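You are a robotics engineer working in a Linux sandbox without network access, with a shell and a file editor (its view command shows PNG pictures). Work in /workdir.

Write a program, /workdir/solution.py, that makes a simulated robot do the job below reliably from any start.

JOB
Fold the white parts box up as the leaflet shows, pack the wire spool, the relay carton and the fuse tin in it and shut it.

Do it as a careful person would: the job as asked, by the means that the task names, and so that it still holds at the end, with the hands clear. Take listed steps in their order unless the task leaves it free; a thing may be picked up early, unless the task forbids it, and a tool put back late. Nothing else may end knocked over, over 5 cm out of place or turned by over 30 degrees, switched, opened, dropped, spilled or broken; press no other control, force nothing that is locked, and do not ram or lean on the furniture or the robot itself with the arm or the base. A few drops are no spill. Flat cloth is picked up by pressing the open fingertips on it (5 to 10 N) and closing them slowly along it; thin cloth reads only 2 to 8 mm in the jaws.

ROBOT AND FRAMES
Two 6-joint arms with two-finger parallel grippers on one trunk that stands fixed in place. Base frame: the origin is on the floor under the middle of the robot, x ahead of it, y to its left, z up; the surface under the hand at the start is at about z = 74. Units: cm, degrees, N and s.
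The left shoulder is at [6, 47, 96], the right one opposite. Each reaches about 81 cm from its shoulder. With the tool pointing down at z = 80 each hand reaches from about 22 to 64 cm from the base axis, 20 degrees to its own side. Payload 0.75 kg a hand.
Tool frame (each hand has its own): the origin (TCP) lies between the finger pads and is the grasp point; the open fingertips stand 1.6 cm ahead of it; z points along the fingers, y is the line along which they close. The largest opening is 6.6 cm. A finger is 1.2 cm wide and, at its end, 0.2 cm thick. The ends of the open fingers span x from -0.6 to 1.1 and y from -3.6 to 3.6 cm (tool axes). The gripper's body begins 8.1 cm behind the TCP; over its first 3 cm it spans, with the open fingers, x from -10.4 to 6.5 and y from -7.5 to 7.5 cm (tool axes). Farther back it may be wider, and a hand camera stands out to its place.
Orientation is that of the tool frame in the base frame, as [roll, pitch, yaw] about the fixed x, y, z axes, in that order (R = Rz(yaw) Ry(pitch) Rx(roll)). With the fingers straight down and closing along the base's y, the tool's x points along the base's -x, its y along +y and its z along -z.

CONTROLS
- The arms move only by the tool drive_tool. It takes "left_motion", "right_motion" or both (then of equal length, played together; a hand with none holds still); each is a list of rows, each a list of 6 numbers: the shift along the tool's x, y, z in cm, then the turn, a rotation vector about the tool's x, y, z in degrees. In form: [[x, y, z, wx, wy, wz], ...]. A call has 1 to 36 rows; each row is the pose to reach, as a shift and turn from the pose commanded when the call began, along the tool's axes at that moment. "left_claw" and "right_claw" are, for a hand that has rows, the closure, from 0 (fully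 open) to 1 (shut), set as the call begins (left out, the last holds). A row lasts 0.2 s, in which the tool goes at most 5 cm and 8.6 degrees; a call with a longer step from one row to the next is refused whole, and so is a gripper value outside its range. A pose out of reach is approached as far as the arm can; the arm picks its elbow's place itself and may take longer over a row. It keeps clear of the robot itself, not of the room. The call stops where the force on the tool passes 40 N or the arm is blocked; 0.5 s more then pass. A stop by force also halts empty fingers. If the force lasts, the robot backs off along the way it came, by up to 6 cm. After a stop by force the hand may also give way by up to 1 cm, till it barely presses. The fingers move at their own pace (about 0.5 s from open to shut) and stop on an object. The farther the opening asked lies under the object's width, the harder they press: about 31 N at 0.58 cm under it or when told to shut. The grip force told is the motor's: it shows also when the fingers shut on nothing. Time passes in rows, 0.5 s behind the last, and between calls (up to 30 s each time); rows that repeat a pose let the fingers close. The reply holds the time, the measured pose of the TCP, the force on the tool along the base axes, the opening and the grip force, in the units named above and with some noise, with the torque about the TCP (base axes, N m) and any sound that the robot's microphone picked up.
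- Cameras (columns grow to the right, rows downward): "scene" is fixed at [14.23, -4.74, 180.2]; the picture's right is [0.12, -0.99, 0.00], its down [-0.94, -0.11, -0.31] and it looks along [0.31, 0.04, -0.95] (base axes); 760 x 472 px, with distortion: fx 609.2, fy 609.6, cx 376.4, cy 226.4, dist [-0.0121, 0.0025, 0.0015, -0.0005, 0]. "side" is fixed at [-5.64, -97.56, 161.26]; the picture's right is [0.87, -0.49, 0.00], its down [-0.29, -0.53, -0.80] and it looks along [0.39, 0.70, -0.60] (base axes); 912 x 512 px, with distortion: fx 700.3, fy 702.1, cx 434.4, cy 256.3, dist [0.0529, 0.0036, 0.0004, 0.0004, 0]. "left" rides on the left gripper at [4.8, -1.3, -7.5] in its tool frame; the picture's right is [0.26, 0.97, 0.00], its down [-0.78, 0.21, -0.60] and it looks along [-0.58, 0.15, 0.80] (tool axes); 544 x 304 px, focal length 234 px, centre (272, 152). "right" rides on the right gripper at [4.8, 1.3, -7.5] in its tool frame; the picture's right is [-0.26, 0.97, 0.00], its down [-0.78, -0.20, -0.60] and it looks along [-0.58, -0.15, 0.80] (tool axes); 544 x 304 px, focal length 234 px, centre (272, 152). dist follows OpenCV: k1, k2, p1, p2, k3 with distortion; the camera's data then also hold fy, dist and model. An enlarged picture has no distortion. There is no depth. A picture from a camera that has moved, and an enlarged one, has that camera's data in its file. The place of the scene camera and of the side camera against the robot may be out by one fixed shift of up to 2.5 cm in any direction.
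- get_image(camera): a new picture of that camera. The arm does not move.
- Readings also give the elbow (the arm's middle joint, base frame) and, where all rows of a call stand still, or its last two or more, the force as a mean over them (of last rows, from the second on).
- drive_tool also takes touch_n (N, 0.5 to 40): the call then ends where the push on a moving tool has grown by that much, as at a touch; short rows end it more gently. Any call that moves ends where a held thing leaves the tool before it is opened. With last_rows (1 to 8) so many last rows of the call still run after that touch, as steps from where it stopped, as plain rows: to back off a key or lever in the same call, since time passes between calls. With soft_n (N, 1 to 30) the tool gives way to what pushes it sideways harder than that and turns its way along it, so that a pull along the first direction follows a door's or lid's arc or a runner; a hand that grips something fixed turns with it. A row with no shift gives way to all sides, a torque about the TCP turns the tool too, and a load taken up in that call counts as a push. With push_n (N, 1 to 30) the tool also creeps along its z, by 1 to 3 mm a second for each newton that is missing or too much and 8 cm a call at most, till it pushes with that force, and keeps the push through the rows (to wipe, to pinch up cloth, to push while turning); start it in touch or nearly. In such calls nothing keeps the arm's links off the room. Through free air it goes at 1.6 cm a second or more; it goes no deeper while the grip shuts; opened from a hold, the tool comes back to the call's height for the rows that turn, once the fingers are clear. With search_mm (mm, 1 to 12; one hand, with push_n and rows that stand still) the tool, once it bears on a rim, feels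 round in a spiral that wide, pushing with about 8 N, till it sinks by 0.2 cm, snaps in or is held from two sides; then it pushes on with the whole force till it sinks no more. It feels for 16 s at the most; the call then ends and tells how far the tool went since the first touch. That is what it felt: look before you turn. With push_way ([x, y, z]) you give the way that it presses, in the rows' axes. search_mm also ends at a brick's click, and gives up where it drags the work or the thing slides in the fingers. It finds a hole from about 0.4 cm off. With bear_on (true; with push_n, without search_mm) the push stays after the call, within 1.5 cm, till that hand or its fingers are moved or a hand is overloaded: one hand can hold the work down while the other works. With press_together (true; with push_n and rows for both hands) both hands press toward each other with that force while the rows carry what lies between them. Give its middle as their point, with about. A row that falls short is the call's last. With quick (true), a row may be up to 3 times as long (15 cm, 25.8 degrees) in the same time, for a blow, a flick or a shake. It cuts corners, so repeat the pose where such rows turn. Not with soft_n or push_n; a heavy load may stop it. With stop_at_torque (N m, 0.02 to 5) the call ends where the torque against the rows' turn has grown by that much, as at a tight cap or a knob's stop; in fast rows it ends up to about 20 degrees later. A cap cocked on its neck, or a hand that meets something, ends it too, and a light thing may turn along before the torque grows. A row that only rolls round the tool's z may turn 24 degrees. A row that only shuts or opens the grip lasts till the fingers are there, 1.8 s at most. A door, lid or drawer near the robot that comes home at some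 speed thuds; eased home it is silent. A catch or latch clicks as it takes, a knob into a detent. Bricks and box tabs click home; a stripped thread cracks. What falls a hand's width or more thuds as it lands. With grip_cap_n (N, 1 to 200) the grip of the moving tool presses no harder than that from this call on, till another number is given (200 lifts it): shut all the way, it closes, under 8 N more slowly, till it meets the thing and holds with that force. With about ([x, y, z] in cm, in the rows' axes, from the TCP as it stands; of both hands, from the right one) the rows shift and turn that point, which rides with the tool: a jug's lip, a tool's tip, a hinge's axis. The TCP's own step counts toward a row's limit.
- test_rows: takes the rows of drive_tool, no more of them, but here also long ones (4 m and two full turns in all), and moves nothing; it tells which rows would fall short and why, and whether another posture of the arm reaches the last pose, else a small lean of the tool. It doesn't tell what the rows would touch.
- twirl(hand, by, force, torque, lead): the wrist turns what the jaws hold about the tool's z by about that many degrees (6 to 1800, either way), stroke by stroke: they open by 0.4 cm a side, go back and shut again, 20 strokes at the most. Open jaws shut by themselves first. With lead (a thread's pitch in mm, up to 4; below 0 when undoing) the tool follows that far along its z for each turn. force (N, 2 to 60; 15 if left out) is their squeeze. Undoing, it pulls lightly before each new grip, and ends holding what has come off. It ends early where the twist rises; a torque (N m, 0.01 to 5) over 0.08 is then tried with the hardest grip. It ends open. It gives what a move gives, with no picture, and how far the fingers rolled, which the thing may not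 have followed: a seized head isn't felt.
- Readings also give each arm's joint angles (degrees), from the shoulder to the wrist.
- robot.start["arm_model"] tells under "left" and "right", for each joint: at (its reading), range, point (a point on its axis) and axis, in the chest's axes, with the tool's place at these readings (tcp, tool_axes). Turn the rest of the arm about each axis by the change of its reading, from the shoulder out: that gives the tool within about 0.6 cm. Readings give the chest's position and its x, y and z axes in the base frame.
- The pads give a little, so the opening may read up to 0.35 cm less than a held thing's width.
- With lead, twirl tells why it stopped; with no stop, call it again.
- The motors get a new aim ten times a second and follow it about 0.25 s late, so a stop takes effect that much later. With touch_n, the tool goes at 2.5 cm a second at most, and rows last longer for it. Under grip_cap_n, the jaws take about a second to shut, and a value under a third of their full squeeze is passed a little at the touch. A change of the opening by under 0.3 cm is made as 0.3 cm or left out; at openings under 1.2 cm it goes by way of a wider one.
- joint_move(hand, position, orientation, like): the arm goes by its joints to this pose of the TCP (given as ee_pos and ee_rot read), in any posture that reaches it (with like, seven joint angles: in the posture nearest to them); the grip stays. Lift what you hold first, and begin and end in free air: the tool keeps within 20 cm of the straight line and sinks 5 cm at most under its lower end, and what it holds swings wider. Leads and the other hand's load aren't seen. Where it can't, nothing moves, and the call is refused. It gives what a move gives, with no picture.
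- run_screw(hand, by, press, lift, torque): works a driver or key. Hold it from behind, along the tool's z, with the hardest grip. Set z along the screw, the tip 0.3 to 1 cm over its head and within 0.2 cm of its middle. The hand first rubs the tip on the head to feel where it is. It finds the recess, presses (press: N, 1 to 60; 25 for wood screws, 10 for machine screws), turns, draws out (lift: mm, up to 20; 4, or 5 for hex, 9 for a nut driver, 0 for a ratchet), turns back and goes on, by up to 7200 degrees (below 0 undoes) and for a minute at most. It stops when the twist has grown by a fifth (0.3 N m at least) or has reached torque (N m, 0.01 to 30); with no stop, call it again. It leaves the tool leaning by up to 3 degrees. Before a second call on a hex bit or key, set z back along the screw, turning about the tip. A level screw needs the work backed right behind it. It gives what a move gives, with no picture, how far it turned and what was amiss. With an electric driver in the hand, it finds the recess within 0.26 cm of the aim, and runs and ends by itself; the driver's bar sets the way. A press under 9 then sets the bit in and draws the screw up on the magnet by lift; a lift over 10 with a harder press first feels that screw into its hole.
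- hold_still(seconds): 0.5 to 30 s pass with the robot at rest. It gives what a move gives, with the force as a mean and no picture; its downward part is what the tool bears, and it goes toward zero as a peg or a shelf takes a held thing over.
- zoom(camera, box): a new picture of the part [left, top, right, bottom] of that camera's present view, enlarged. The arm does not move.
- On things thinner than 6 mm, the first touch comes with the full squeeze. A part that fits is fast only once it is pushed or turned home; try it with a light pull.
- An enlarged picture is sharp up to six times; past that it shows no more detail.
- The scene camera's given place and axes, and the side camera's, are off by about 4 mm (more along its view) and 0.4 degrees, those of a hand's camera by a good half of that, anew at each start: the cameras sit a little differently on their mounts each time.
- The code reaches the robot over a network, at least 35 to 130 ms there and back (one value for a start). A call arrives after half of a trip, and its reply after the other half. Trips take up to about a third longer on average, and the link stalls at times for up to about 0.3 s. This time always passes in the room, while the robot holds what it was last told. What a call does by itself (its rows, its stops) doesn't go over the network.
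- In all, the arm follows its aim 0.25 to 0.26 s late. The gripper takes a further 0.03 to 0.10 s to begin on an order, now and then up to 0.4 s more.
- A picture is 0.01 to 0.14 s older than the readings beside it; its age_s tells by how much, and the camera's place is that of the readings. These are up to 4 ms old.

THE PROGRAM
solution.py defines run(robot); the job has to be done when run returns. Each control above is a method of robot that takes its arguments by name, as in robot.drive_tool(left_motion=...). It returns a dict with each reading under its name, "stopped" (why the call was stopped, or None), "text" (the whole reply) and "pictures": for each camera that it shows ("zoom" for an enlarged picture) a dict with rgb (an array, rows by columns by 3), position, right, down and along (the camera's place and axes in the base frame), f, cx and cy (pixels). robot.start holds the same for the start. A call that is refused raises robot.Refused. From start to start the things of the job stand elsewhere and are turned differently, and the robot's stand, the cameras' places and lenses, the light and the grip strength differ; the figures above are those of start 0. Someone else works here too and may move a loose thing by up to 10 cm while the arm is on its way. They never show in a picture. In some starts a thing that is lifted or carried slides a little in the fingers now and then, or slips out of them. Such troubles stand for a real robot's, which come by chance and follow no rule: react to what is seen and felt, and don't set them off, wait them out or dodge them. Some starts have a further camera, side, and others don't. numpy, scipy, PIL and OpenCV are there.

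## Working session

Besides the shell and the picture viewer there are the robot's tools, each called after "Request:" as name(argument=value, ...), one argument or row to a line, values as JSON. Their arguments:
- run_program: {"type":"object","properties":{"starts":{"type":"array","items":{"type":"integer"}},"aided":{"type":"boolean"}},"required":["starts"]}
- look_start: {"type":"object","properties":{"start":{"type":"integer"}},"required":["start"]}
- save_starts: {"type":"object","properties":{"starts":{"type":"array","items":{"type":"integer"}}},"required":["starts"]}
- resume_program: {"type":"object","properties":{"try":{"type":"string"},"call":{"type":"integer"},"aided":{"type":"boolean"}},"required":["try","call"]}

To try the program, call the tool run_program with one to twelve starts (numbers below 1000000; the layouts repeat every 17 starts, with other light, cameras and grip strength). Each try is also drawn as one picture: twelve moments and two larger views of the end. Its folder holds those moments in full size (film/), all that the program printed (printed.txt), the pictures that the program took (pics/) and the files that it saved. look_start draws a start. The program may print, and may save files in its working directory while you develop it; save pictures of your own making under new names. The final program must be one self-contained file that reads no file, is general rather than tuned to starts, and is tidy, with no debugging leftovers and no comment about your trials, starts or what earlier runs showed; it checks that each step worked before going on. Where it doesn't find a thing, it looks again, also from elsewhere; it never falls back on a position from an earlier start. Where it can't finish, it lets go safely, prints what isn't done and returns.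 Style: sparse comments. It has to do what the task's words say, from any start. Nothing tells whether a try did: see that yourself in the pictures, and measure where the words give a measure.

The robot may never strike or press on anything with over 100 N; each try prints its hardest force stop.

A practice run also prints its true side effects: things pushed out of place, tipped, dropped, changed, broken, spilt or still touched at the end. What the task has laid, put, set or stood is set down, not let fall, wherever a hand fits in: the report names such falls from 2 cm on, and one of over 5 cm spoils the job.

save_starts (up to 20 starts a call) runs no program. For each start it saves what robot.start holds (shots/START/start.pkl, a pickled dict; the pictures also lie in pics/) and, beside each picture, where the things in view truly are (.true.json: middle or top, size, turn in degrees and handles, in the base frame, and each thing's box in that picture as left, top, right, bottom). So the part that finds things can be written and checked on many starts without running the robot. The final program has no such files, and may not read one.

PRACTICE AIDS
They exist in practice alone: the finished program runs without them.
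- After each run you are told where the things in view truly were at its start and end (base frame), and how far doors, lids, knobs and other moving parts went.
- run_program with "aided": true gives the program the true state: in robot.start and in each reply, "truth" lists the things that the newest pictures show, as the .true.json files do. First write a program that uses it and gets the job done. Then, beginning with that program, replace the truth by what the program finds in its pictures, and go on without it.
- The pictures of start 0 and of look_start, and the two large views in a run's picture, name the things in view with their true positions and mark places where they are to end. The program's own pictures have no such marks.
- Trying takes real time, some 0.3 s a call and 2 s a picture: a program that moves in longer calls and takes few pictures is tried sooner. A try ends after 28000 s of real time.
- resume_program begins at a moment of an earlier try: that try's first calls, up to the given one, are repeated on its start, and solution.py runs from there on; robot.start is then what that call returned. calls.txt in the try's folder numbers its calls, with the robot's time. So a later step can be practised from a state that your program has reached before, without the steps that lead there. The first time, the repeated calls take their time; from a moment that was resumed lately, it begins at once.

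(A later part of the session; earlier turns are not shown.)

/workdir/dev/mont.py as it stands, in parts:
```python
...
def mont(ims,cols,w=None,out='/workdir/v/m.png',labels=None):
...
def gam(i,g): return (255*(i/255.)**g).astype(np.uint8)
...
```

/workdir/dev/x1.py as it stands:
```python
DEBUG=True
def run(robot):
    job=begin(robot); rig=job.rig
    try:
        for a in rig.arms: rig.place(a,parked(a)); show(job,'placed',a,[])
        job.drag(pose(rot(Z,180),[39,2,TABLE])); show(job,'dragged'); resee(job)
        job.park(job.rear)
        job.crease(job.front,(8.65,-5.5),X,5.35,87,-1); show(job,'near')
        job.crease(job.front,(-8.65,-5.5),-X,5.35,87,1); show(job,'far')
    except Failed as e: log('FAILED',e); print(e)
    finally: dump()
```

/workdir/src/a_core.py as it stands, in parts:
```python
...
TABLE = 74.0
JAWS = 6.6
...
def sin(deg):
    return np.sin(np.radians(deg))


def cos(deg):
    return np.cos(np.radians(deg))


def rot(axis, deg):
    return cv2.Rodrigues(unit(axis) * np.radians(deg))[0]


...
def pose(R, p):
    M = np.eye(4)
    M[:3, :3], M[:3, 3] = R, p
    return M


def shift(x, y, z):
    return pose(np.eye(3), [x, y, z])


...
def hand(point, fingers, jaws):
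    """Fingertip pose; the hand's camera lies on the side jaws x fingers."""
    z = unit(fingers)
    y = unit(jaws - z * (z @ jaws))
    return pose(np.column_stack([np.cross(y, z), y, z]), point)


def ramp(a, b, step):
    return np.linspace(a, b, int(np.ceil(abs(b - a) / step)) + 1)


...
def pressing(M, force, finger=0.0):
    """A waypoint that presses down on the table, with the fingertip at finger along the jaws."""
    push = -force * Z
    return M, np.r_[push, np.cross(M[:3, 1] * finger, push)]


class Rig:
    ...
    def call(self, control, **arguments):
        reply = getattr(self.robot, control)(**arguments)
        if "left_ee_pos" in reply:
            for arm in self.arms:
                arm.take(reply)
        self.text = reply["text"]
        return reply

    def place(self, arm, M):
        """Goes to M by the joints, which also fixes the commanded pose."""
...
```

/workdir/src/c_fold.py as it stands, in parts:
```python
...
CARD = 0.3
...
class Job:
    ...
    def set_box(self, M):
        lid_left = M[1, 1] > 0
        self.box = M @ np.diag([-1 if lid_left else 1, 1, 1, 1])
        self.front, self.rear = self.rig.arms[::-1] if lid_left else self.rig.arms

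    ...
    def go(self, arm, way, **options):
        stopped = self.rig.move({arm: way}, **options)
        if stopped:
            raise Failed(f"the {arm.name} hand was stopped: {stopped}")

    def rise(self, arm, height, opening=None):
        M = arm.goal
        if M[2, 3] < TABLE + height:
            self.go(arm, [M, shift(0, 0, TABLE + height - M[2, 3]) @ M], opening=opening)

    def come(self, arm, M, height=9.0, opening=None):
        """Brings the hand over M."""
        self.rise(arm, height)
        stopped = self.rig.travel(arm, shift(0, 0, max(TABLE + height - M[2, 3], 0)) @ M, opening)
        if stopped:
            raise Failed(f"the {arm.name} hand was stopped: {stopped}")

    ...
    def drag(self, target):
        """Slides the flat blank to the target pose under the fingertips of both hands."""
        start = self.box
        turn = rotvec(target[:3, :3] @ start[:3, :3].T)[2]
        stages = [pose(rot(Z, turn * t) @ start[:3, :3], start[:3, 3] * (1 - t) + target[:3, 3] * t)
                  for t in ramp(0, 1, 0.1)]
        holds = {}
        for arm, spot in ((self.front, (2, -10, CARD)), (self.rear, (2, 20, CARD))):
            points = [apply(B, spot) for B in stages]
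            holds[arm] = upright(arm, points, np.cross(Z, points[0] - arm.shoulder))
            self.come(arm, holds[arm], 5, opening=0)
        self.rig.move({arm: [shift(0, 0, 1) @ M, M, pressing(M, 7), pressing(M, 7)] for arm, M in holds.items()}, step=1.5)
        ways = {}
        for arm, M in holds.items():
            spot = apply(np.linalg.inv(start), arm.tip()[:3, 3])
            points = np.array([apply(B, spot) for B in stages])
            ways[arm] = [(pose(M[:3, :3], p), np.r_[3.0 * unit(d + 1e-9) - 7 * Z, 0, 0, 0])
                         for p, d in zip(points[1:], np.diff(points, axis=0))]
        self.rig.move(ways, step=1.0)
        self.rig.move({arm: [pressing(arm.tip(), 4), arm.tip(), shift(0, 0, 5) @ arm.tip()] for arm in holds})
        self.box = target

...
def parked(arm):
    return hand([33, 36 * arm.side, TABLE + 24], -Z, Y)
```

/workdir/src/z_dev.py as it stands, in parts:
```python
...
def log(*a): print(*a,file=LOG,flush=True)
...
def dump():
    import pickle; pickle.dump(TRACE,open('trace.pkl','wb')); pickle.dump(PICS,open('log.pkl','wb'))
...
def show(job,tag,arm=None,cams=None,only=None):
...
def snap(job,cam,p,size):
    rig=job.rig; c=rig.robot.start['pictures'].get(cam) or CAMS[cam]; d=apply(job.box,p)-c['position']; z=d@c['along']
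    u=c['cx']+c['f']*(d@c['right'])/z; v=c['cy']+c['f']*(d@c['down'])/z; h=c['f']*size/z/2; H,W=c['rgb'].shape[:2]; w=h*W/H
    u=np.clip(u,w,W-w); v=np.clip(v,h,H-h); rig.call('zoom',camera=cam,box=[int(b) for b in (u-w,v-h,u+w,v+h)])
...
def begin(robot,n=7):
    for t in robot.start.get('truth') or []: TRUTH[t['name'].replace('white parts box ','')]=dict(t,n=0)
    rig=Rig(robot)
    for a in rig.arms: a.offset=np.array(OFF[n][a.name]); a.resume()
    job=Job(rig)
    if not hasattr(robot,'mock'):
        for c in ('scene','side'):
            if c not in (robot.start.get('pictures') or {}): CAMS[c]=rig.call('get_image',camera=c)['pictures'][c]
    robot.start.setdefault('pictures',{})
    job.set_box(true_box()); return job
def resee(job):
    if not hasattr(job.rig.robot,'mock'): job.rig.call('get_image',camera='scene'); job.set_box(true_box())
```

```bash
cd /workdir; python3 - <<'E'
import cv2,glob,numpy as np,pickle,sys
sys.path.insert(0,'dev')
from mont import *
fs=sorted(glob.glob('runs/016_start7/pics/*left.png'))[1:4]; print(fs)
mont([gam(cv2.imread(f)[40:200,170:470],0.7) for f in fs],3,520)
T=pickle.load(open('runs/016_start7/trace.pkl','rb'))
np.set_printoptions(precision=2,suppress=True)
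for i in (4,5,6,12,14):
    for h in ('left','right'):
        s=T[i][1][h]; print(i,h,s['goal'][:3,3],s['joints']+s['offset']-s['aim'],s['way'],s['force'],s['moment'],s['load'])
E
```

```text
['runs/016_start7/pics/017_left.png', 'runs/016_start7/pics/019_left.png', 'runs/016_start7/pics/022_left.png']
4 left [45.41  8.78 74.3 ] [-0.08 -0.85 -0.03 -0.17 -0.36 -0.06] [ 1.  1.  1. -1. -1. -1.] [ 0.1  0.2 12.2] [0.08, 0.08, 0.03] [ 0.  0. -7.  0.  0.  0.]
4 right [ 41.24 -20.93  74.3 ] [ 0.16 -0.86  0.18 -0.18 -0.25 -0.24] [ 1.  1.  1. -1. -1. -1.] [-1.6 -0.5  9.6] [-0.01, -0.04, 0.0] [ 0.  0. -7.  0.  0.  0.]
5 left [37.   12.17 74.15] [-0.64 -0.79 -0.8  -0.09  0.11  0.04] [ 1. -1.  1.  1. -1.  1.] [ 4.8 -2.8  4.7] [0.03, -0.09, -0.01] [-2.81  1.05 -7.    0.    0.    0.  ]
5 right [ 36.8  -18.1   74.27] [-0.69 -0.75 -0.18 -0.13 -0.1  -0.05] [ 1. -1.  1.  1. -1.  1.] [ 3.9 -1.3  3. ] [-0.08, -0.01, 0.05] [-2.42  1.77 -7.    0.    0.    0.  ]
6 left [36.91 12.31 79.21] [ 0.01  0.06 -0.34  0.03  0.18  0.05] [-1.   -1.   -1.   -0.05  1.    1.  ] [ 0.1 -0.5 -1.4] [0.01, -0.04, -0.05] [0. 0. 0. 0. 0. 0.]
6 right [ 36.45 -17.94  79.27] [-0.03 -0.36  0.43  0.03 -0.55 -0.14] [-1.   -1.   -1.   -0.94  1.    1.  ] [ 0.1 -0.1 -1.6] [0.04, 0.02, 0.03] [0. 0. 0. 0. 0. 0.]
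12 left [27.8   7.5  74.17] [ 0.27 -1.72 -0.84 -0.29 -0.2   0.  ] [1.   1.   1.   0.35 0.86 1.  ] [ 0.6 -0.5 17.7] [0.15, -0.58, -0.06] [  0.   0. -18.   0.   0.   0.]
12 right [ 33. -36.  98.] [-0.07 -0.16  0.31  0.   -0.04  0.17] [-1. -1.  1. -1.  1.  1.] [3.3 0.8 0.7] [0.01, -0.01, 0.02] [0. 0. 0. 0. 0. 0.]
14 left [28.05  7.5  74.18] [-0.24 -1.55 -1.47 -0.57 -0.05 -0.21] [-1.    1.   -1.    1.    1.   -0.91] [ 0.6  2.  19.1] [0.22, -0.51, 0.01] [  0.     0.   -18.     0.    54.91   0.  ]
14 right [ 33. -36.  98.] [-0.08 -0.19  0.33  0.   -0.04  0.16] [-1. -1.  1. -1.  1.  1.] [ 2.3  0.7 -0.4] [0.03, -0.02, 0.02] [0. 0. 0. 0. 0. 0.]
```

View /workdir/v/m.png

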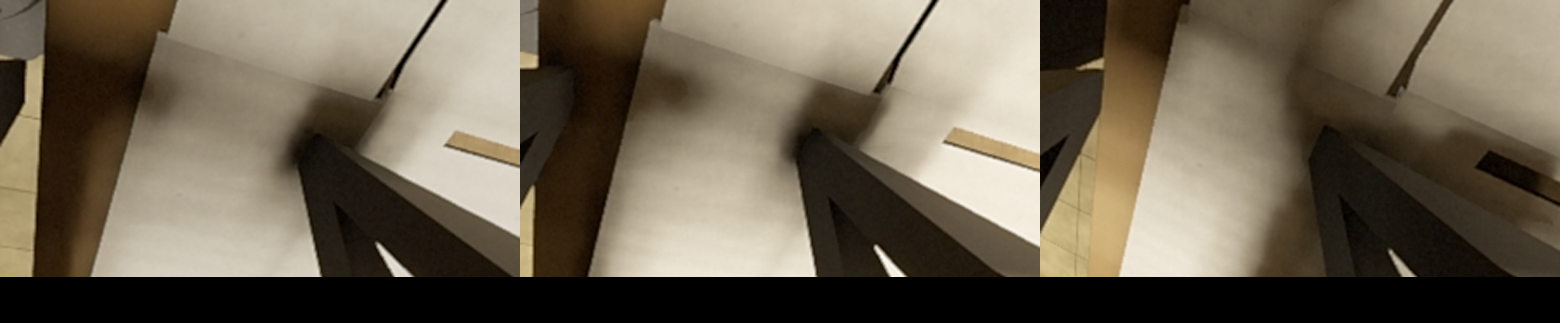

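```bash
cd /workdir/src; sed -i "s/not hasattr(robot,'mock')/type(robot).__name__!='Mock'/; s/not hasattr(job.rig.robot,'mock')/type(job.rig.robot).__name__!='Mock'/" z_dev.py; sed -i 's/pressing(M, 7), pressing(M, 7)/pressing(M, 10), pressing(M, 10)/; s/3.0 \* unit(d + 1e-9) - 7 \* Z/4.0 * unit(d + 1e-9) - 10 * Z/' c_fold.py; ../dev/mk x1.py 7
```

```text
calls 69 time 91 {'table': {5: -0.9, 6: -0.5, 12: -0.3, 14: 0, 16: 0, 34: -0.5, 41: -1.7, 50: -0.6, 59: -0.5, 63: -0.6}}
```

Request:
run_program(
  starts=[7],
  aided=true,
)

```text
start 7: the program ran to its end; ended at 110 s after 70 calls; force stops 0; side effects: parcel is still touched; picture: runs/017_start7/film.png
truly, at the start (base frame, cm): white parts box middle [46.0, -1.4, 74.1], turned 172.0 degrees; wire spool middle [38.2, 43.4, 74.9], turned 162.0 degrees; white parts box inside top [45.9, -1.6, 74.3], turned 172.0 degrees; relay carton middle [58.8, -34.5, 74.9], turned 71.0 degrees; fuse tin middle [65.6, -20.0, 74.8], turned 46.0 degrees; white parts box right front ear middle [36.2, 10.3, 74.1], turned to -0.0 degrees (shut 90.0, open 0.0); white parts box right lid wing middle [32.9, -20.2, 74.1], turned to 0.0 degrees (shut 90.0, open 0.0); white parts box lid middle [43.1, -21.4, 74.1], turned to 0.0 degrees (shut 90.0, open 0.0); white parts box right side middle [34.8, 0.2, 74.1], turned to -0.0 degrees (shut 90.0, open 0.0); white parts box lid flap middle [41.8, -30.6, 74.1], turned to 0.0 degrees (shut 90.0, open 0.0); white parts box wall top middle [47.9, 11.7, 74.1], turned to -0.0 degrees (shut 90.0, open 0.0); white parts box front wall middle [47.4, 8.8, 74.1], turned to -0.0 degrees (shut 90.0, open 0.0); white parts box right back ear middle [33.3, -10.0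, 74.1], turned to 0.0 degrees (shut 90.0, open 0.0); white parts box inner wall middle [48.3, 14.7, 74.1], turned to -0.0 degrees (shut 90.0, open 0.0); white parts box back wall middle [44.5, -11.7, 74.1], turned to -0.0 degrees (shut 90.0, open 0.0); white parts box left lid wing middle [53.2, -23.1, 74.1], turned to 0.0 degrees (shut 90.0, open 0.0)
truly, at the end (base frame, cm): white parts box middle [42.4, 3.2, 85.8], turned -177.0 degrees; wire spool middle [38.2, 43.4, 74.9], turned 162.0 degrees; white parts box inside top [42.6, 3.0, 85.9], turned -177.0 degrees; relay carton middle [58.8, -34.5, 74.9], turned 71.0 degrees; fuse tin middle [65.6, -20.0, 74.8], turned 46.0 degrees; white parts box left side middle [48.9, 3.5, 76.6], turned to 0.0 degrees (shut 90.0, open 0.0); white parts box left front ear middle [48.8, 13.8, 76.9], turned to 0.9 degrees (shut 90.0, open 0.0); white parts box front wall middle [42.3, 13.5, 86.1], turned to 0.7 degrees (shut 90.0, open 0.0); white parts box wall top middle [42.3, 16.5, 86.2], turned to 0.1 degrees (shut 90.0, open 0.0); white parts box inner wall middle [42.3, 19.4, 86.3], turned to -0.1 degrees (shut 90.0, open 0.0); white parts box left back ear middle [49.1, -6.7, 76.3], turned to 1.0 degrees (shut 90.0, open 0.0); white parts box back wall middle [42.5, -7.1, 85.5], turned to -1.5 degrees (shut 90.0, open 0.0); white parts box right side middle [37.6, 2.9, 95.6], turned to 37.8 degrees (shut 90.0, open 0.0); white parts box right front ear middle [37.5, 13.1, 95.8], turned to -0.1 degrees (shut 90.0, open 0.0); white parts box right lid wing middle [36.5, -17.6, 93.4], turned to 0.2 degrees (shut 90.0, open 0.0); white parts box lid flap middle [42.3, -26.3, 84.6], turned to 0.2 degrees (shut 90.0, open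 0.0)
truly, parts that move: white parts box right front ear turns from 90 (shut) to 0 (open) degrees: -0 at the start, -0.1 to 0.1 on the way, -0.1 at the end; white parts box right lid wing turns from 90 (shut) to 0 (open) degrees: 0 at the start, 0 to 0.2 on the way, 0.2 at the end; white parts box lid turns from 90 (shut) to 0 (open) degrees: 0 at the start, 0 to 0 on the way, 0 at the end; white parts box right side turns from 90 (shut) to 0 (open) degrees: -0 at the start, -0 to 80.9 on the way, 37.8 at the end; white parts box lid flap turns from 90 (shut) to 0 (open) degrees: 0 at the start, 0 to 0.2 on the way, 0.2 at the end; white parts box wall top turns from 90 (shut) to 0 (open) degrees: -0 at the start, -0 to 0.4 on the way, 0.1 at the end; white parts box front wall turns from 90 (shut) to 0 (open) degrees: -0 at the start, -0.1 to 0.9 on the way, 0.7 at the end; white parts box right back ear turns from 90 (shut) to 0 (open) degrees: 0 at the start, 0 to 0 on the way, -0 at the end
```

```bash
cd /workdir; cat $(ls -d runs/* | tail -1)/out.txt
```

```text
1 placed: 46.0,-1.4,172.0  | [ 18.  -35.2  24.1] err [-0.1   0.02  0.13] r [-0.  0. -0.] F [-2.  2.  1.] op 6.59
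2 placed: 46.0,-1.4,172.0  | [ 8.  36.  24.1] err [-0.1  -0.04  0.09] r [-0.  0.  0.] F [-2. -2. -0.] op 6.59
8 dragged: 39.7,1.8,178.0 
15 landed lean 2: 39.7,1.8,178.0  | [11.4 -5.4  0.2] err [0.23 0.05 0.02] r [-0. -0.  0.] F [-3.  1. 20.] op 6.55
17 squeezed 6.11: 39.6,1.8,178.0  | [11.2 -5.4  0.2] err [0.22 0.06 0.01] r [-0. -1.  0.] F [ 1. -3. 20.] op 5.58
19 rolled 24 5.96 30: 39.6,1.8,178.0 Rs=26 | [10.9 -5.5  1.4] err [ 0.32  0.04 -0.16] r [-1.  1. -1.] F [ 5. -4. 21.] op 5.38
21 let go 9: 39.9,1.6,178.0 Rs=7 | [11.1 -5.3  1.6] err [ 0.2   0.24 -0.03] r [-0.  0. -1.] F [-1.  2.  2.] op 6.51
24 landed lean 2: 39.9,1.7,178.0 Rs=7 | [11.2 -5.4  0.3] err [-0.01  0.1  -0.04] r [ 0.  0. -0.] F [-0.  0. 17.] op 6.55
26 squeezed 6.10: 39.9,1.7,178.0 Rs=7 | [10.8 -5.4  0.3] err [-0.12  0.08 -0.02] r [ 0. -0. -0.] F [ 1. -2. 12.] op 5.62
28 rolled 51 5.59 66: 39.9,1.7,178.0 Rs=56 | [ 9.9 -5.4  2.3] err [ 0.3   0.15 -0.21] r [-0.  1. -2.] F [ 7. -5. 19.] op 4.95
30 let go 39: 40.2,1.6,178.0 tilt 1 bw=-1 fw=1 Lfe=1 Rs=25 | [10.1 -5.3  2.8] err [ 0.13  0.22 -0.08] r [-0.  1. -1.] F [-4.  4.  4.] op 6.51
33 landed lean 10: 40.3,1.7,178.0 fw=1 Lfe=1 Rs=25 | [10.2 -5.6  0.4] err [ 0.07 -0.1  -0.04] r [-0.  0. -1.] F [ 1.  3. 16.] op 6.55
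35 squeezed 6.10: 40.2,1.7,178.0 fw=1 Lfe=1 Rs=25 | [ 9.9 -5.5  0.4] err [ 0.09 -0.02  0.  ] r [-0. -0. -0.] F [ 2. -2. 14.] op 5.54
37 rolled 52 3.66 114: 40.7,1.7,180.0 fw=1 Lfe=1 Rs=81 | [ 8.8 -5.2  2.1] err [0.88 0.28 0.29] r [-1.  1. -2.] F [ 9. -7. 24.] op 4.25
39 let go 87: 40.7,1.9,-179.0 Lfe=1 Rs=38 | [ 8.9 -5.   2.9] err [ 0.02  0.46 -0.11] r [ 0.  2. -1.] F [-4.  4.  3.] op 6.51
41 near: 40.9,2.7,-178.0 Lbe=1 Rs=38
44 landed lean 10: 40.9,2.7,-178.0 Lbe=1 Rs=38 | [-11.1  -5.6   0.3] err [ 0.06 -0.06  0.06] r [-1.  0. -1.] F [-0.  3. 23.] op 6.47
46 squeezed 6.11: 40.7,2.9,-178.0 Lbe=1 Rs=38 | [-11.4  -5.8   0.3] err [-0.47 -0.26  0.  ] r [-1.  2. -2.] F [ 1. -1. 10.] op 5.34
48 rolled 24 5.96 30: 40.4,3.0,-177.0 Lbe=1 Rs=38 | [-10.9  -6.1   1.4] err [-0.25 -0.57 -0.22] r [-0. -1.  0.] F [-6.  3.  9.] op 5.19
50 let go 9: 40.1,3.0,-176.0 Lbe=1 Rs=38 | [-11.1  -6.    1.7] err [-0.16 -0.53 -0.03] r [-0. -0.  0.] F [ 2. -3.  1.] op 6.55
53 landed lean 6: 40.1,2.9,-177.0 Lbe=1 Rs=38 | [-11.1  -5.5   0.2] err [ 0.09 -0.05 -0.15] r [-0. -0.  0.] F [-5.  4. 15.] op 6.55
55 squeezed 6.10: 40.2,2.9,-177.0 Lbe=1 Rs=38 | [-10.6  -5.5   0.2] err [ 0.27 -0.01 -0.17] r [-1.  0. -1.] F [ 2. -0.  9.] op 5.46
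57 rolled 51 5.59 66: 40.3,2.9,-177.0 Lbe=1 Rs=38 | [-9.4 -5.5  2.1] err [ 0.21  0.04 -0.4 ] r [ 1. -1.  1.] F [ 1. -0. 15.] op 4.8
59 let go 39: 40.3,2.9,-177.0 Lbe=1 Rs=38 | [-9.9 -5.4  2.8] err [-0.01  0.06 -0.1 ] r [ 0. -1.  1.] F [ 1. -1.  2.] op 6.55
62 landed lean 2: 40.3,3.0,-177.0 Lbe=1 Rs=38 | [-10.   -5.2   0.2] err [ 0.1   0.26 -0.15] r [ 0. -0. -0.] F [-4.  2. 17.] op 6.55
64 squeezed 6.10: 40.4,3.0,-177.0 Lbe=1 Rs=38 | [-9.6 -5.2  0.2] err [ 0.28  0.27 -0.14] r [-0.  0. -0.] F [1. 0. 7.] op 5.3
66 rolled 52 3.66 114: 40.6,3.4,-178.0 Lbe=1 Rs=38 | [-7.9 -5.6  1.3] err [ 0.03 -0.07 -0.47] r [ 0. -1.  1.] F [-3.  3. 12.] op 2.61
68 let go 87: 40.4,3.5,-179.0 Lbe=1 Rs=38 | [-9.  -5.6  2.9] err [-0.12 -0.12 -0.06] r [-0. -0.  1.] F [-2. -1.  4.] op 6.51
70 far: 42.4,3.2,-177.0 tilt 55 bw=-2 Lbe=1 Lfe=1 Rs=38
```

```bash
cd /workdir; sed -n '28,36p' runs/017_start7/calls.txt | cut -c1-150; cat > dev/x2.py <<'E'
DEBUG=True
def run(robot):
    job=begin(robot); rig=job.rig; F,L=job.front,job.rear; W=job.world
    try:
        if type(robot).__name__=='Mock':
            job.set_box(pose(rot(Z,178),[40.2,1.6,TABLE]))
            for a in rig.arms: rig.place(a,parked(a))
        job.rise(F,12)
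        for a in rig.arms: rig.place(a,shift(0,0,1)@a.goal)
        resee(job)
        H=W(hand([-1,5,CARD],[0,-sin(30),-cos(30)],-X)); job.come(L,H,8,JAWS); job.go(L,[shift(0,0,1)@H,H,pressing(H,15)])
        def at(a,r=4.4):
            lean=np.clip(45-(a-25)*0.55,0,45)
            p=np.array([8.65+r*cos(a)+0.35*sin(a),-4,0.15+r*sin(a)-0.35*cos(a)])
            return W(hand(p,[-sin(lean),sin(15),-cos(lean)],[-cos(lean),0,sin(lean)]))
        S=shift(-2,0,0)@at(12); job.come(F,S,8,0); job.go(F,[S,at(12)]); show(job,'under',F)
        a0=12
        for a,t in ((90,0),(90,5),(90,30),(120,0),(150,0),(172,0),(178,10)):
            job.go(F,[at(b) for b in ramp(a0,a,6)]); show(job,f'at {a}',F)
            if t: rig.call('hold_still',seconds=t)
            if a in(90,172) and t==0: snap(job,'side',[5,0,3],40)
            a0=a*0.5-15
            job.go(F,[at(b) for b in ramp(a,a0,10)]); show(job,f'back',F)
            if t>=10: rig.call('hold_still',seconds=30); show(job,'wait',F)
    except Failed as e: log('FAILED',e); print(e)
    finally: dump()
E
dev/mk x2.py 7
```

```text
28 48.2 s get_image
29 49.2 s drive_tool
30 49.3 s get_image
31 53.6 s drive_tool
32 55.3 s drive_tool
33 55.4 s get_image
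34 57.0 s drive_tool
35 57.1 s get_image
36 66.0 s drive_tool
calls 46 time 59 {'table': {5: -1.6, 6: -1.6, 7: -1.6, 9: -1.6, 12: -1.6, 14: -1.6, 17: -1.6, 19: -1.6, 22: -1.6, 26: -1.6, 28: -1.6, 30: -1.6, 32: -1.6, 34: -1.6, 37: -1.6, 39: -1.6, 42: -1.6}, 'platform': {6: -2.1, 7: -3.8, 9: -3.2, 12: -3.0, 14: -3.0, 17: -3.0, 19: -3.0, 22: -3.0, 26: -3.0, 28: -1.8, 30: -1.8, 32: -0.2, 34: -0.2}}
```

```bash
cd /workdir; sed -n '38,42p' runs/017_start7/calls.txt | cut -c1-150; sed -i 's/lean=np.clip(45-(a-25)\*0.55,0,45)/lean=np.clip(20-(a-40)*0.25,0,20)/; s/\[-cos(lean),0,sin(lean)\]/[-cos(lean),0,sin(lean)]/; s/at(12)/at(24)/g; s/a0=12/a0=24/; s/shift(-2,0,0)@at/shift(-1.5,0,0)@at/; s/a0=a\*0.5-15/a0=a*0.5-20/; s/r=4.4/r=4.8/' dev/x2.py; dev/mk x2.py 7
```

```text
38 67.1 s drive_tool
39 67.2 s get_image
40 71.3 s drive_tool
41 71.5 s get_image
42 73.5 s drive_tool
calls 46 time 60 {'table': {5: -1.6, 6: -1.6, 7: -1.6, 9: -1.6, 12: -1.6, 14: -1.6, 17: -1.6, 19: -1.6, 22: -1.6, 26: -1.6, 28: -1.6, 30: -1.6, 32: -1.6, 34: -1.6, 37: -1.6, 39: -1.6, 42: -1.6}, 'platform': {7: -3.1, 9: -1.1, 12: -1.6, 14: -1.6, 17: -1.6, 19: -1.6, 22: -1.6, 26: -1.6, 28: -0.9, 30: -0.9}}
```

Request:
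resume_program(
  try="017_start7",
  call=41,
  aided=true,
)

```text
start 7: the program ran to its end; ended at 85 s after 9 calls; force stops 0; side effects: parcel is still touched; picture: runs/018_start7/film.png
truly, at the start (base frame, cm): white parts box middle [46.0, -1.4, 74.1], turned 172.0 degrees; wire spool middle [38.2, 43.4, 74.9], turned 162.0 degrees; white parts box inside top [45.9, -1.6, 74.3], turned 172.0 degrees; relay carton middle [58.8, -34.5, 74.9], turned 71.0 degrees; fuse tin middle [65.6, -20.0, 74.8], turned 46.0 degrees; white parts box right front ear middle [36.2, 10.3, 74.1], turned to -0.0 degrees (shut 90.0, open 0.0); white parts box right lid wing middle [32.9, -20.2, 74.1], turned to 0.0 degrees (shut 90.0, open 0.0); white parts box lid middle [43.1, -21.4, 74.1], turned to 0.0 degrees (shut 90.0, open 0.0); white parts box right side middle [34.8, 0.2, 74.1], turned to -0.0 degrees (shut 90.0, open 0.0); white parts box lid flap middle [41.8, -30.6, 74.1], turned to 0.0 degrees (shut 90.0, open 0.0); white parts box wall top middle [47.9, 11.7, 74.1], turned to -0.0 degrees (shut 90.0, open 0.0); white parts box front wall middle [47.4, 8.8, 74.1], turned to -0.0 degrees (shut 90.0, open 0.0); white parts box right back ear middle [33.3, -10.0, 74.1], turned to 0.0 degrees (shut 90.0, open 0.0); white parts box inner wall middle [48.3, 14.7, 74.1], turned to -0.0 degrees (shut 90.0, open 0.0); white parts box back wall middle [44.5, -11.7, 74.1], turned to -0.0 degrees (shut 90.0, open 0.0); white parts box left lid wing middle [53.2, -23.1, 74.1], turned to 0.0 degrees (shut 90.0, open 0.0)
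truly, at the end (base frame, cm): white parts box middle [40.9, 2.7, 74.1], turned -178.0 degrees; wire spool middle [38.2, 43.4, 74.9], turned 162.0 degrees; white parts box inside top [40.9, 2.6, 74.3], turned -178.0 degrees; relay carton middle [58.8, -34.5, 74.9], turned 71.0 degrees; fuse tin middle [65.6, -20.0, 74.8], turned 46.0 degrees; white parts box back wall middle [41.3, -7.6, 74.1], turned to 0.1 degrees (shut 90.0, open 0.0); white parts box right side middle [30.2, 2.3, 75.8], turned to 38.2 degrees (shut 90.0, open 0.0); white parts box right front ear middle [29.8, 12.6, 75.8], turned to -0.1 degrees (shut 90.0, open 0.0); white parts box left back ear middle [52.6, -7.1, 74.2], turned to 1.2 degrees (shut 90.0, open 0.0); white parts box left side middle [52.2, 3.2, 74.1], turned to 0.1 degrees (shut 90.0, open 0.0); white parts box right back ear middle [30.6, -7.9, 75.8], turned to -0.0 degrees (shut 90.0, open 0.0); white parts box lid middle [41.7, -17.4, 74.2], turned to -0.1 degrees (shut 90.0, open 0.0); white parts box front wall middle [40.5, 13.1, 74.2], turned to -0.0 degrees (shut 90.0, open 0.0); white parts box left lid wing middle [51.9, -17.3, 74.2], turned to 0.2 degrees (shut 90.0, open 0.0); white parts box wall top middle [40.4, 16.1, 74.2], turned to 0.1 degrees (shut 90.0, open 0.0); white parts box right lid wing middle [31.4, -18.1, 74.2], turned to 0.2 degrees (shut 90.0, open 0.0)
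truly, parts that move: white parts box right front ear turns from 90 (shut) to 0 (open) degrees: -0 at the start, -0.1 to 0.1 on the way, -0.1 at the end; white parts box right lid wing turns from 90 (shut) to 0 (open) degrees: 0 at the start, 0 to 0.2 on the way, 0.2 at the end; white parts box lid turns from 90 (shut) to 0 (open) degrees: 0 at the start, -0.1 to 0 on the way, -0.1 at the end; white parts box right side turns from 90 (shut) to 0 (open) degrees: -0 at the start, -0 to 80.9 on the way, 38.2 at the end; white parts box lid flap turns from 90 (shut) to 0 (open) degrees: 0 at the start, 0 to 0.2 on the way, 0.2 at the end; white parts box wall top turns from 90 (shut) to 0 (open) degrees: -0 at the start, -0 to 0.4 on the way, 0.1 at the end; white parts box front wall turns from 90 (shut) to 0 (open) degrees: -0 at the start, -0.1 to 0.9 on the way, -0 at the end; white parts box right back ear turns from 90 (shut) to 0 (open) degrees: 0 at the start, 0 to 0 on the way, -0 at the end
the left hand was stopped: out of reach
```

```bash
cd /workdir; cat $(ls -d runs/* | tail -1)/out.txt
```

```text
  !! 9 ["left hand out of reach, approached as far as the arm can: row 3 (row 3: the arm would meet the robot's body; short by 2.3 cm and 0.0 degrees)"]
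FAILED the left hand was stopped: out of reach
```

```bash
cd /workdir; sed -i 's/lean=np.clip(20-(a-40)\*0.25,0,20)/lean=0/; s/shift(-1.5,0,0)@at/shift(-1.0,0,0)@at/' dev/x2.py; dev/mk x2.py 7
```

```text
calls 46 time 60 {'table': {5: -1.6, 6: -1.6, 7: -1.6, 9: -1.6, 12: -1.6, 14: -1.6, 17: -1.6, 19: -1.6, 22: -1.6, 26: -1.6, 28: -1.6, 30: -1.6, 32: -1.6, 34: -1.6, 37: -1.6, 39: -1.6, 42: -1.6}}
```

Request:
resume_program(
  try="017_start7",
  call=41,
  aided=true,
)

```text
start 7: the program ran to its end; ended at 241 s after 47 calls; force stops 0; side effects: parcel is still touched; picture: runs/019_start7/film.png
truly, at the start (base frame, cm): white parts box middle [46.0, -1.4, 74.1], turned 172.0 degrees; wire spool middle [38.2, 43.4, 74.9], turned 162.0 degrees; white parts box inside top [45.9, -1.6, 74.3], turned 172.0 degrees; relay carton middle [58.8, -34.5, 74.9], turned 71.0 degrees; fuse tin middle [65.6, -20.0, 74.8], turned 46.0 degrees; white parts box right front ear middle [36.2, 10.3, 74.1], turned to -0.0 degrees (shut 90.0, open 0.0); white parts box right lid wing middle [32.9, -20.2, 74.1], turned to 0.0 degrees (shut 90.0, open 0.0); white parts box lid middle [43.1, -21.4, 74.1], turned to 0.0 degrees (shut 90.0, open 0.0); white parts box right side middle [34.8, 0.2, 74.1], turned to -0.0 degrees (shut 90.0, open 0.0); white parts box lid flap middle [41.8, -30.6, 74.1], turned to 0.0 degrees (shut 90.0, open 0.0); white parts box wall top middle [47.9, 11.7, 74.1], turned to -0.0 degrees (shut 90.0, open 0.0); white parts box front wall middle [47.4, 8.8, 74.1], turned to -0.0 degrees (shut 90.0, open 0.0); white parts box right back ear middle [33.3, -10.0, 74.1], turned to 0.0 degrees (shut 90.0, open 0.0); white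 parts box inner wall middle [48.3, 14.7, 74.1], turned to -0.0 degrees (shut 90.0, open 0.0); white parts box back wall middle [44.5, -11.7, 74.1], turned to -0.0 degrees (shut 90.0, open 0.0); white parts box left lid wing middle [53.2, -23.1, 74.1], turned to 0.0 degrees (shut 90.0, open 0.0)
truly, at the end (base frame, cm): white parts box middle [40.9, 2.8, 74.1], turned -178.0 degrees; wire spool middle [38.2, 43.4, 74.9], turned 162.0 degrees; white parts box inside top [40.9, 2.6, 74.3], turned -178.0 degrees; relay carton middle [58.8, -34.5, 74.9], turned 71.0 degrees; fuse tin middle [65.6, -20.0, 74.8], turned 46.0 degrees; white parts box back wall middle [41.3, -7.6, 74.2], turned to 0.2 degrees (shut 90.0, open 0.0); white parts box right side middle [30.0, 2.3, 75.4], turned to 28.8 degrees (shut 90.0, open 0.0); white parts box right front ear middle [29.6, 12.6, 75.4], turned to -0.1 degrees (shut 90.0, open 0.0); white parts box left back ear middle [52.6, -7.0, 74.2], turned to 1.1 degrees (shut 90.0, open 0.0); white parts box left side middle [52.3, 3.2, 74.2], turned to 0.1 degrees (shut 90.0, open 0.0); white parts box right back ear middle [30.4, -7.9, 75.4], turned to -0.0 degrees (shut 90.0, open 0.0); white parts box front wall middle [40.5, 13.1, 74.2], turned to -0.0 degrees (shut 90.0, open 0.0); white parts box lid middle [41.7, -17.4, 74.2], turned to -0.2 degrees (shut 90.0, open 0.0); white parts box wall top middle [40.4, 16.1, 74.2], turned to 0.1 degrees (shut 90.0, open 0.0); white parts box left lid wing middle [52.0, -17.3, 74.2], turned to 0.2 degrees (shut 90.0, open 0.0); white parts box inner wall middle [40.3, 19.0, 74.2], turned to -0.1 degrees (shut 90.0, open 0.0)
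truly, parts that move: white parts box right front ear turns from 90 (shut) to 0 (open) degrees: -0 at the start, -0.1 to -0 on the way, -0.1 at the end; white parts box right lid wing turns from 90 (shut) to 0 (open) degrees: 0 at the start, 0 to 0.2 on the way, 0.2 at the end; white parts box lid turns from 90 (shut) to 0 (open) degrees: 0 at the start, -0.2 to 0 on the way, -0.2 at the end; white parts box right side turns from 90 (shut) to 0 (open) degrees: -0 at the start, -0 to 38.2 on the way, 28.8 at the end; white parts box lid flap turns from 90 (shut) to 0 (open) degrees: 0 at the start, 0 to 0.2 on the way, 0.2 at the end; white parts box wall top turns from 90 (shut) to 0 (open) degrees: -0 at the start, -0 to 0.1 on the way, 0.1 at the end; white parts box front wall turns from 90 (shut) to 0 (open) degrees: -0 at the start, -0.1 to 0.1 on the way, -0 at the end; white parts box right back ear turns from 90 (shut) to 0 (open) degrees: 0 at the start, 0 to 0 on the way, -0 at the end
```

```bash
cd /workdir; cat $(ls -d runs/* | tail -1)/out.txt
```

```text
10 under: 40.9,2.7,-178.0 Lbe=1 Rs=22 | [13.1 -3.8  1.9] err [-0.04  0.15  0.12] r [ 0. -0. -0.] F [ 0. -3.  2.] op 2.18
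12 at 90: 40.9,2.7,-178.0 Lbe=1 Rs=29 | [ 8.9 -3.9  5.2] err [-0.07  0.08  0.28] r [ 0. -0. -0.] F [ 1. -3.  2.] op 0.0
15 back: 40.9,2.7,-178.0 Lbe=1 Rs=20 | [12.8 -4.   2.2] err [-0.33  0.03  0.3 ] r [0. 0. 0.] F [-1.  0.  2.] op 0.0
17 at 90: 40.9,2.7,-178.0 Lbe=1 Rs=29 | [ 9.  -3.9  5.2] err [-0.02  0.06  0.25] r [ 0.  0. -0.] F [ 4. -2. -0.] op 0.0
20 back: 40.9,2.7,-178.0 Lbe=1 Rs=19 | [12.9 -4.   2.1] err [-0.26 -0.03  0.28] r [0. 0. 0.] F [-1. -1.  2.] op 0.0
22 at 90: 40.9,2.7,-178.0 Lbe=1 Rs=29 | [ 9.  -4.   5.2] err [ 0.04 -0.01  0.29] r [ 0.  0. -0.] F [ 2. -3.  1.] op 0.0
25 back: 41.0,2.7,-178.0 Lbe=1 Rs=20 | [12.9 -4.   2.2] err [-0.26  0.02  0.32] r [ 0. -0.  0.] F [-1.  0.  3.] op 0.0
27 wait: 40.9,2.8,-178.0 Lbe=1 Rs=16 | [13.1 -4.1  1.9] err [-0.04 -0.07  0.06] r [-0. -0.  0.] F [-1.  1.  2.] op 0.0
29 at 120: 40.9,2.8,-178.0 Lbe=1 Rs=29 | [ 6.6 -3.9  4.7] err [0.08 0.08 0.21] r [-0. -0. -0.] F [ 3. -4. -0.] op 0.0
31 back: 40.9,2.8,-178.0 Lbe=1 Rs=29 | [12.4 -4.1  3.2] err [-0.17 -0.11  0.28] r [ 0. -0.  0.] F [-1.  1.  1.] op 0.0
33 at 150: 40.9,2.8,-178.0 Lbe=1 Rs=29 | [ 4.6 -3.9  3.1] err [-0.06  0.14  0.23] r [0. 0. 0.] F [ 3. -3.  1.] op 0.0
35 back: 40.9,2.8,-178.0 Lbe=1 Rs=29 | [11.5 -4.2  3.9] err [-0.2  -0.21 -0.02] r [-0. -0.  0.] F [-1.  2. -2.] op 0.0
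37 at 172: 40.9,2.8,-178.0 Lbe=1 Rs=29 | [ 3.9 -3.9  1.4] err [0.   0.13 0.25] r [ 0. -0. -0.] F [ 3. -2.  2.] op 0.0
40 back: 40.9,2.8,-178.0 Lbe=1 Rs=29 | [10.9 -4.   4.6] err [-0.07 -0.05  0.24] r [ 0. -0.  0.] F [-3.  2. -3.] op 0.0
42 at 178: 40.9,2.8,-178.0 Lbe=1 Rs=29 | [ 3.9 -3.9  0.9] err [-0.01  0.13  0.22] r [0. 0. 0.] F [ 4. -3.  1.] op 0.0
45 back: 40.9,2.8,-178.0 Lbe=1 Rs=29 | [10.6 -4.   4.6] err [-0.12  0.01  0.08] r [-0.  0.  0.] F [-3.  3. -1.] op 0.0
47 wait: 40.9,2.8,-178.0 Lbe=1 Rs=29 | [10.8 -4.   4.8] err [0.06 0.01 0.31] r [-0.  0.  0.] F [-0.  1.  1.] op 0.0
```

```bash
cd /workdir; sed -i 's/S=shift(-1.0,0,0)@at(24); job.come(F,S,8,0);/S=shift(-1.5,0,0)@at(24); job.come(F,S,8,0); job.go(F,[F.goal]*6,opening=0,cap=200);/' dev/x2.py; dev/mk x2.py 7
```

```text
calls 47 time 62 {'table': {5: -1.6, 6: -1.6, 7: -1.6, 8: -1.6, 10: -1.6, 13: -1.6, 15: -1.6, 18: -1.6, 20: -1.6, 23: -1.6, 27: -1.6, 29: -1.6, 31: -1.6, 33: -1.6, 35: -1.6, 38: -1.6, 40: -1.6, 43: -1.6}}
```

Request:
resume_program(
  try="017_start7",
  call=41,
  aided=true,
)

```text
start 7: the program ran to its end; ended at 242 s after 48 calls; force stops 0; side effects: parcel is still touched; picture: runs/020_start7/film.png
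truly, at the start (base frame, cm): white parts box middle [46.0, -1.4, 74.1], turned 172.0 degrees; wire spool middle [38.2, 43.4, 74.9], turned 162.0 degrees; white parts box inside top [45.9, -1.6, 74.3], turned 172.0 degrees; relay carton middle [58.8, -34.5, 74.9], turned 71.0 degrees; fuse tin middle [65.6, -20.0, 74.8], turned 46.0 degrees; white parts box right front ear middle [36.2, 10.3, 74.1], turned to -0.0 degrees (shut 90.0, open 0.0); white parts box right lid wing middle [32.9, -20.2, 74.1], turned to 0.0 degrees (shut 90.0, open 0.0); white parts box lid middle [43.1, -21.4, 74.1], turned to 0.0 degrees (shut 90.0, open 0.0); white parts box right side middle [34.8, 0.2, 74.1], turned to -0.0 degrees (shut 90.0, open 0.0); white parts box lid flap middle [41.8, -30.6, 74.1], turned to 0.0 degrees (shut 90.0, open 0.0); white parts box wall top middle [47.9, 11.7, 74.1], turned to -0.0 degrees (shut 90.0, open 0.0); white parts box front wall middle [47.4, 8.8, 74.1], turned to -0.0 degrees (shut 90.0, open 0.0); white parts box right back ear middle [33.3, -10.0, 74.1], turned to 0.0 degrees (shut 90.0, open 0.0); white parts box inner wall middle [48.3, 14.7, 74.1], turned to -0.0 degrees (shut 90.0, open 0.0); white parts box back wall middle [44.5, -11.7, 74.1], turned to -0.0 degrees (shut 90.0, open 0.0); white parts box left lid wing middle [53.2, -23.1, 74.1], turned to 0.0 degrees (shut 90.0, open 0.0)
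truly, at the end (base frame, cm): white parts box middle [41.1, 2.6, 74.1], turned -178.0 degrees; wire spool middle [38.2, 43.4, 74.9], turned 162.0 degrees; white parts box inside top [41.1, 2.4, 74.3], turned -178.0 degrees; relay carton middle [58.8, -34.5, 74.9], turned 71.0 degrees; fuse tin middle [65.6, -20.0, 74.8], turned 46.0 degrees; white parts box back wall middle [41.5, -7.7, 74.1], turned to 0.1 degrees (shut 90.0, open 0.0); white parts box right front ear middle [30.4, 11.6, 77.0], turned to -44.9 degrees (shut 90.0, open 0.0); white parts box right side middle [32.7, 2.3, 76.8], turned to 96.2 degrees (shut 90.0, open 0.0); white parts box left back ear middle [52.7, -7.3, 74.2], turned to 1.1 degrees (shut 90.0, open 0.0); white parts box left side middle [52.4, 3.0, 74.2], turned to 0.1 degrees (shut 90.0, open 0.0); white parts box right back ear middle [31.0, -7.1, 77.0], turned to -44.9 degrees (shut 90.0, open 0.0); white parts box front wall middle [40.7, 12.9, 74.2], turned to -0.0 degrees (shut 90.0, open 0.0); white parts box lid middle [41.8, -17.5, 74.2], turned to -0.1 degrees (shut 90.0, open 0.0); white parts box wall top middle [40.6, 15.9, 74.2], turned to 0.1 degrees (shut 90.0, open 0.0); white parts box inner wall middle [40.5, 18.9, 74.2], turned to -0.1 degrees (shut 90.0, open 0.0); white parts box left lid wing middle [52.0, -17.5, 74.2], turned to 0.2 degrees (shut 90.0, open 0.0)
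truly, parts that move: white parts box right front ear turns from 90 (shut) to 0 (open) degrees: -0 at the start, -78.9 to -0 on the way, -44.9 at the end; white parts box right lid wing turns from 90 (shut) to 0 (open) degrees: 0 at the start, 0 to 0.2 on the way, 0.2 at the end; white parts box lid turns from 90 (shut) to 0 (open) degrees: 0 at the start, -0.1 to 0 on the way, -0.1 at the end; white parts box right side turns from 90 (shut) to 0 (open) degrees: -0 at the start, -0 to 161.3 on the way, 96.2 at the end; white parts box lid flap turns from 90 (shut) to 0 (open) degrees: 0 at the start, 0 to 0.2 on the way, 0.2 at the end; white parts box wall top turns from 90 (shut) to 0 (open) degrees: -0 at the start, -0 to 0.1 on the way, 0.1 at the end; white parts box front wall turns from 90 (shut) to 0 (open) degrees: -0 at the start, -0.1 to -0 on the way, -0 at the end; white parts box right back ear turns from 90 (shut) to 0 (open) degrees: 0 at the start, -78.9 to 0 on the way, -44.9 at the end
```

```bash
cd /workdir; cat $(ls -d runs/* | tail -1)/out.txt
```

```text
11 under: 40.9,2.7,-178.0 Lbe=1 Rs=37 | [13.6 -4.   1.9] err [ 0.43 -0.01  0.07] r [-0. -0. -0.] F [ 4. -5.  2.] op 0.0
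13 at 90: 40.9,2.7,-178.0 Lbe=1 Rs=81 | [ 9.8 -3.9  4.9] err [ 0.79  0.06 -0.  ] r [-0. -0. -1.] F [ 6. -4.  0.] op 0.0
16 back: 40.9,2.7,-178.0 Lbe=1 Rs=28 | [13.5 -3.9  2.2] err [0.38 0.08 0.3 ] r [ 0. -0.  0.] F [ 1. -0.  3.] op 0.0
18 at 90: 40.9,2.7,-178.0 Lbe=1 Rs=83 | [ 9.5 -4.   5. ] err [0.53 0.03 0.09] r [-0. -0. -1.] F [ 5. -5.  2.] op 0.0
21 back: 40.9,2.7,-178.0 Lbe=1 Rs=26 | [13.6 -4.   2. ] err [0.44 0.05 0.18] r [ 0. -0. -0.] F [ 1. -0.  3.] op 0.0
23 at 90: 40.9,2.7,-178.0 Lbe=1 Rs=84 | [ 9.4 -3.9  5.2] err [0.36 0.12 0.22] r [ 0. -0. -1.] F [ 5. -5.  3.] op 0.0
26 back: 41.0,2.7,-178.0 Lbe=1 Rs=25 | [13.5 -3.8  2.1] err [0.36 0.16 0.25] r [ 0.  0. -0.] F [2. 0. 5.] op 0.0
28 wait: 41.0,2.7,-178.0 Lbe=1 Rs=23 | [13.7 -3.9  1.8] err [ 0.52  0.1  -0.04] r [ 0.  0. -0.] F [0. 1. 2.] op 0.0
30 at 120: 41.0,2.7,-178.0 Lbe=1 Rs=109 | [ 7.2 -3.7  4.7] err [0.69 0.35 0.21] r [ 0. -0. -1.] F [ 5. -4.  3.] op 0.0
32 back: 41.0,2.7,-178.0 Lbe=1 Rs=39 | [12.9 -3.9  3.1] err [0.32 0.05 0.18] r [-0. -0. -0.] F [ 2. -2.  5.] op 0.0
34 at 150: 41.0,2.7,-178.0 Lbe=1 Rbe=-6 Rfe=-6 Rs=138 | [ 5.3 -3.4  3.4] err [0.67 0.62 0.55] r [ 0. -0. -1.] F [ 7. -4.  6.] op 0.0
36 back: 41.0,2.7,-178.0 Lbe=1 Rbe=-1 Rfe=-1 Rs=71 | [11.7 -4.3  3.9] err [ 0.06 -0.29 -0.02] r [-0.  0.  0.] F [-1. -0. -1.] op 0.0
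38 at 172: 41.0,2.7,-178.0 Lbe=1 Rbe=-38 Rfe=-38 Rs=150 | [ 4.7 -3.4  2.7] err [0.71 0.6  1.52] r [ 0. -1. -1.] F [ 12. -13.  23.] op 0.0
41 back: 41.0,2.7,-178.0 Lbe=1 Rbe=-32 Rfe=-32 Rs=82 | [10.9 -4.   4.5] err [-0.03 -0.    0.12] r [-0.  0.  0.] F [-2.  3. -1.] op 0.0
43 at 178: 41.0,2.7,-178.0 Lbe=1 Rbe=-78 Rfe=-78 Rs=161 | [ 4.3 -3.6  1.8] err [0.43 0.36 1.18] r [ 0. -0. -1.] F [  9. -10.  19.] op 0.0
46 back: 41.1,2.6,-178.0 Lbe=1 Rbe=-45 Rfe=-45 Rs=96 | [10.6 -4.   4.6] err [-0.12  0.    0.13] r [0. 0. 0.] F [-2.  2. -1.] op 0.0
48 wait: 41.1,2.6,-178.0 Lbe=1 Rbe=-45 Rfe=-45 Rs=96 | [10.7 -4.   4.8] err [ 0.02 -0.01  0.31] r [0. 1. 0.] F [-1.  1. -1.] op 0.0
```

```bash
cd /workdir; python3 - <<'E'
s=open('dev/x2.py').read()
a=s.index("        a0=24"); b=s.index("    except Failed")
s=s[:a]+'''        a0=24
        for a,t in ((98,0),(98,0),(98,0),(98,10),(98,30),(98,90),(135,0),(135,0),(135,10),(135,60)):
            job.go(F,[shift(-1.5,0,0)@at(a0)]+[at(b) for b in ramp(a0,a,6)]); show(job,f'at {a}',F,only=['Rs','Rfe'])
            for k in range(0,t,30): rig.call('hold_still',seconds=min(t,30))
            if t: show(job,f'held {t}',F,only=['Rs','Rfe'])
            job.go(F,[at(b) for b in ramp(a,85,10)]+[shift(-5.5,0,0)@at(85)]); show(job,f'free',None,['left'],only=['Rs','Rfe'])
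            a0=TRUTH['right side']['now']-8 if type(robot).__name__!='Mock' else 30
'''+s[b:]
open('dev/x2.py','w').write(s)
E
dev/mk x2.py 7 | cut -c1-200
```

```text
calls 63 time 75 {'table': {5: -1.6, 6: -1.6, 7: -1.6, 8: -1.6, 10: -1.6, 12: -1.6, 14: -1.6, 16: -1.6, 18: -1.6, 20: -1.6, 22: -1.6, 26: -1.6, 28: -1.6, 32: -1.6, 34: -1.6, 40: -1.6, 42: -1.6, 44: -1
```

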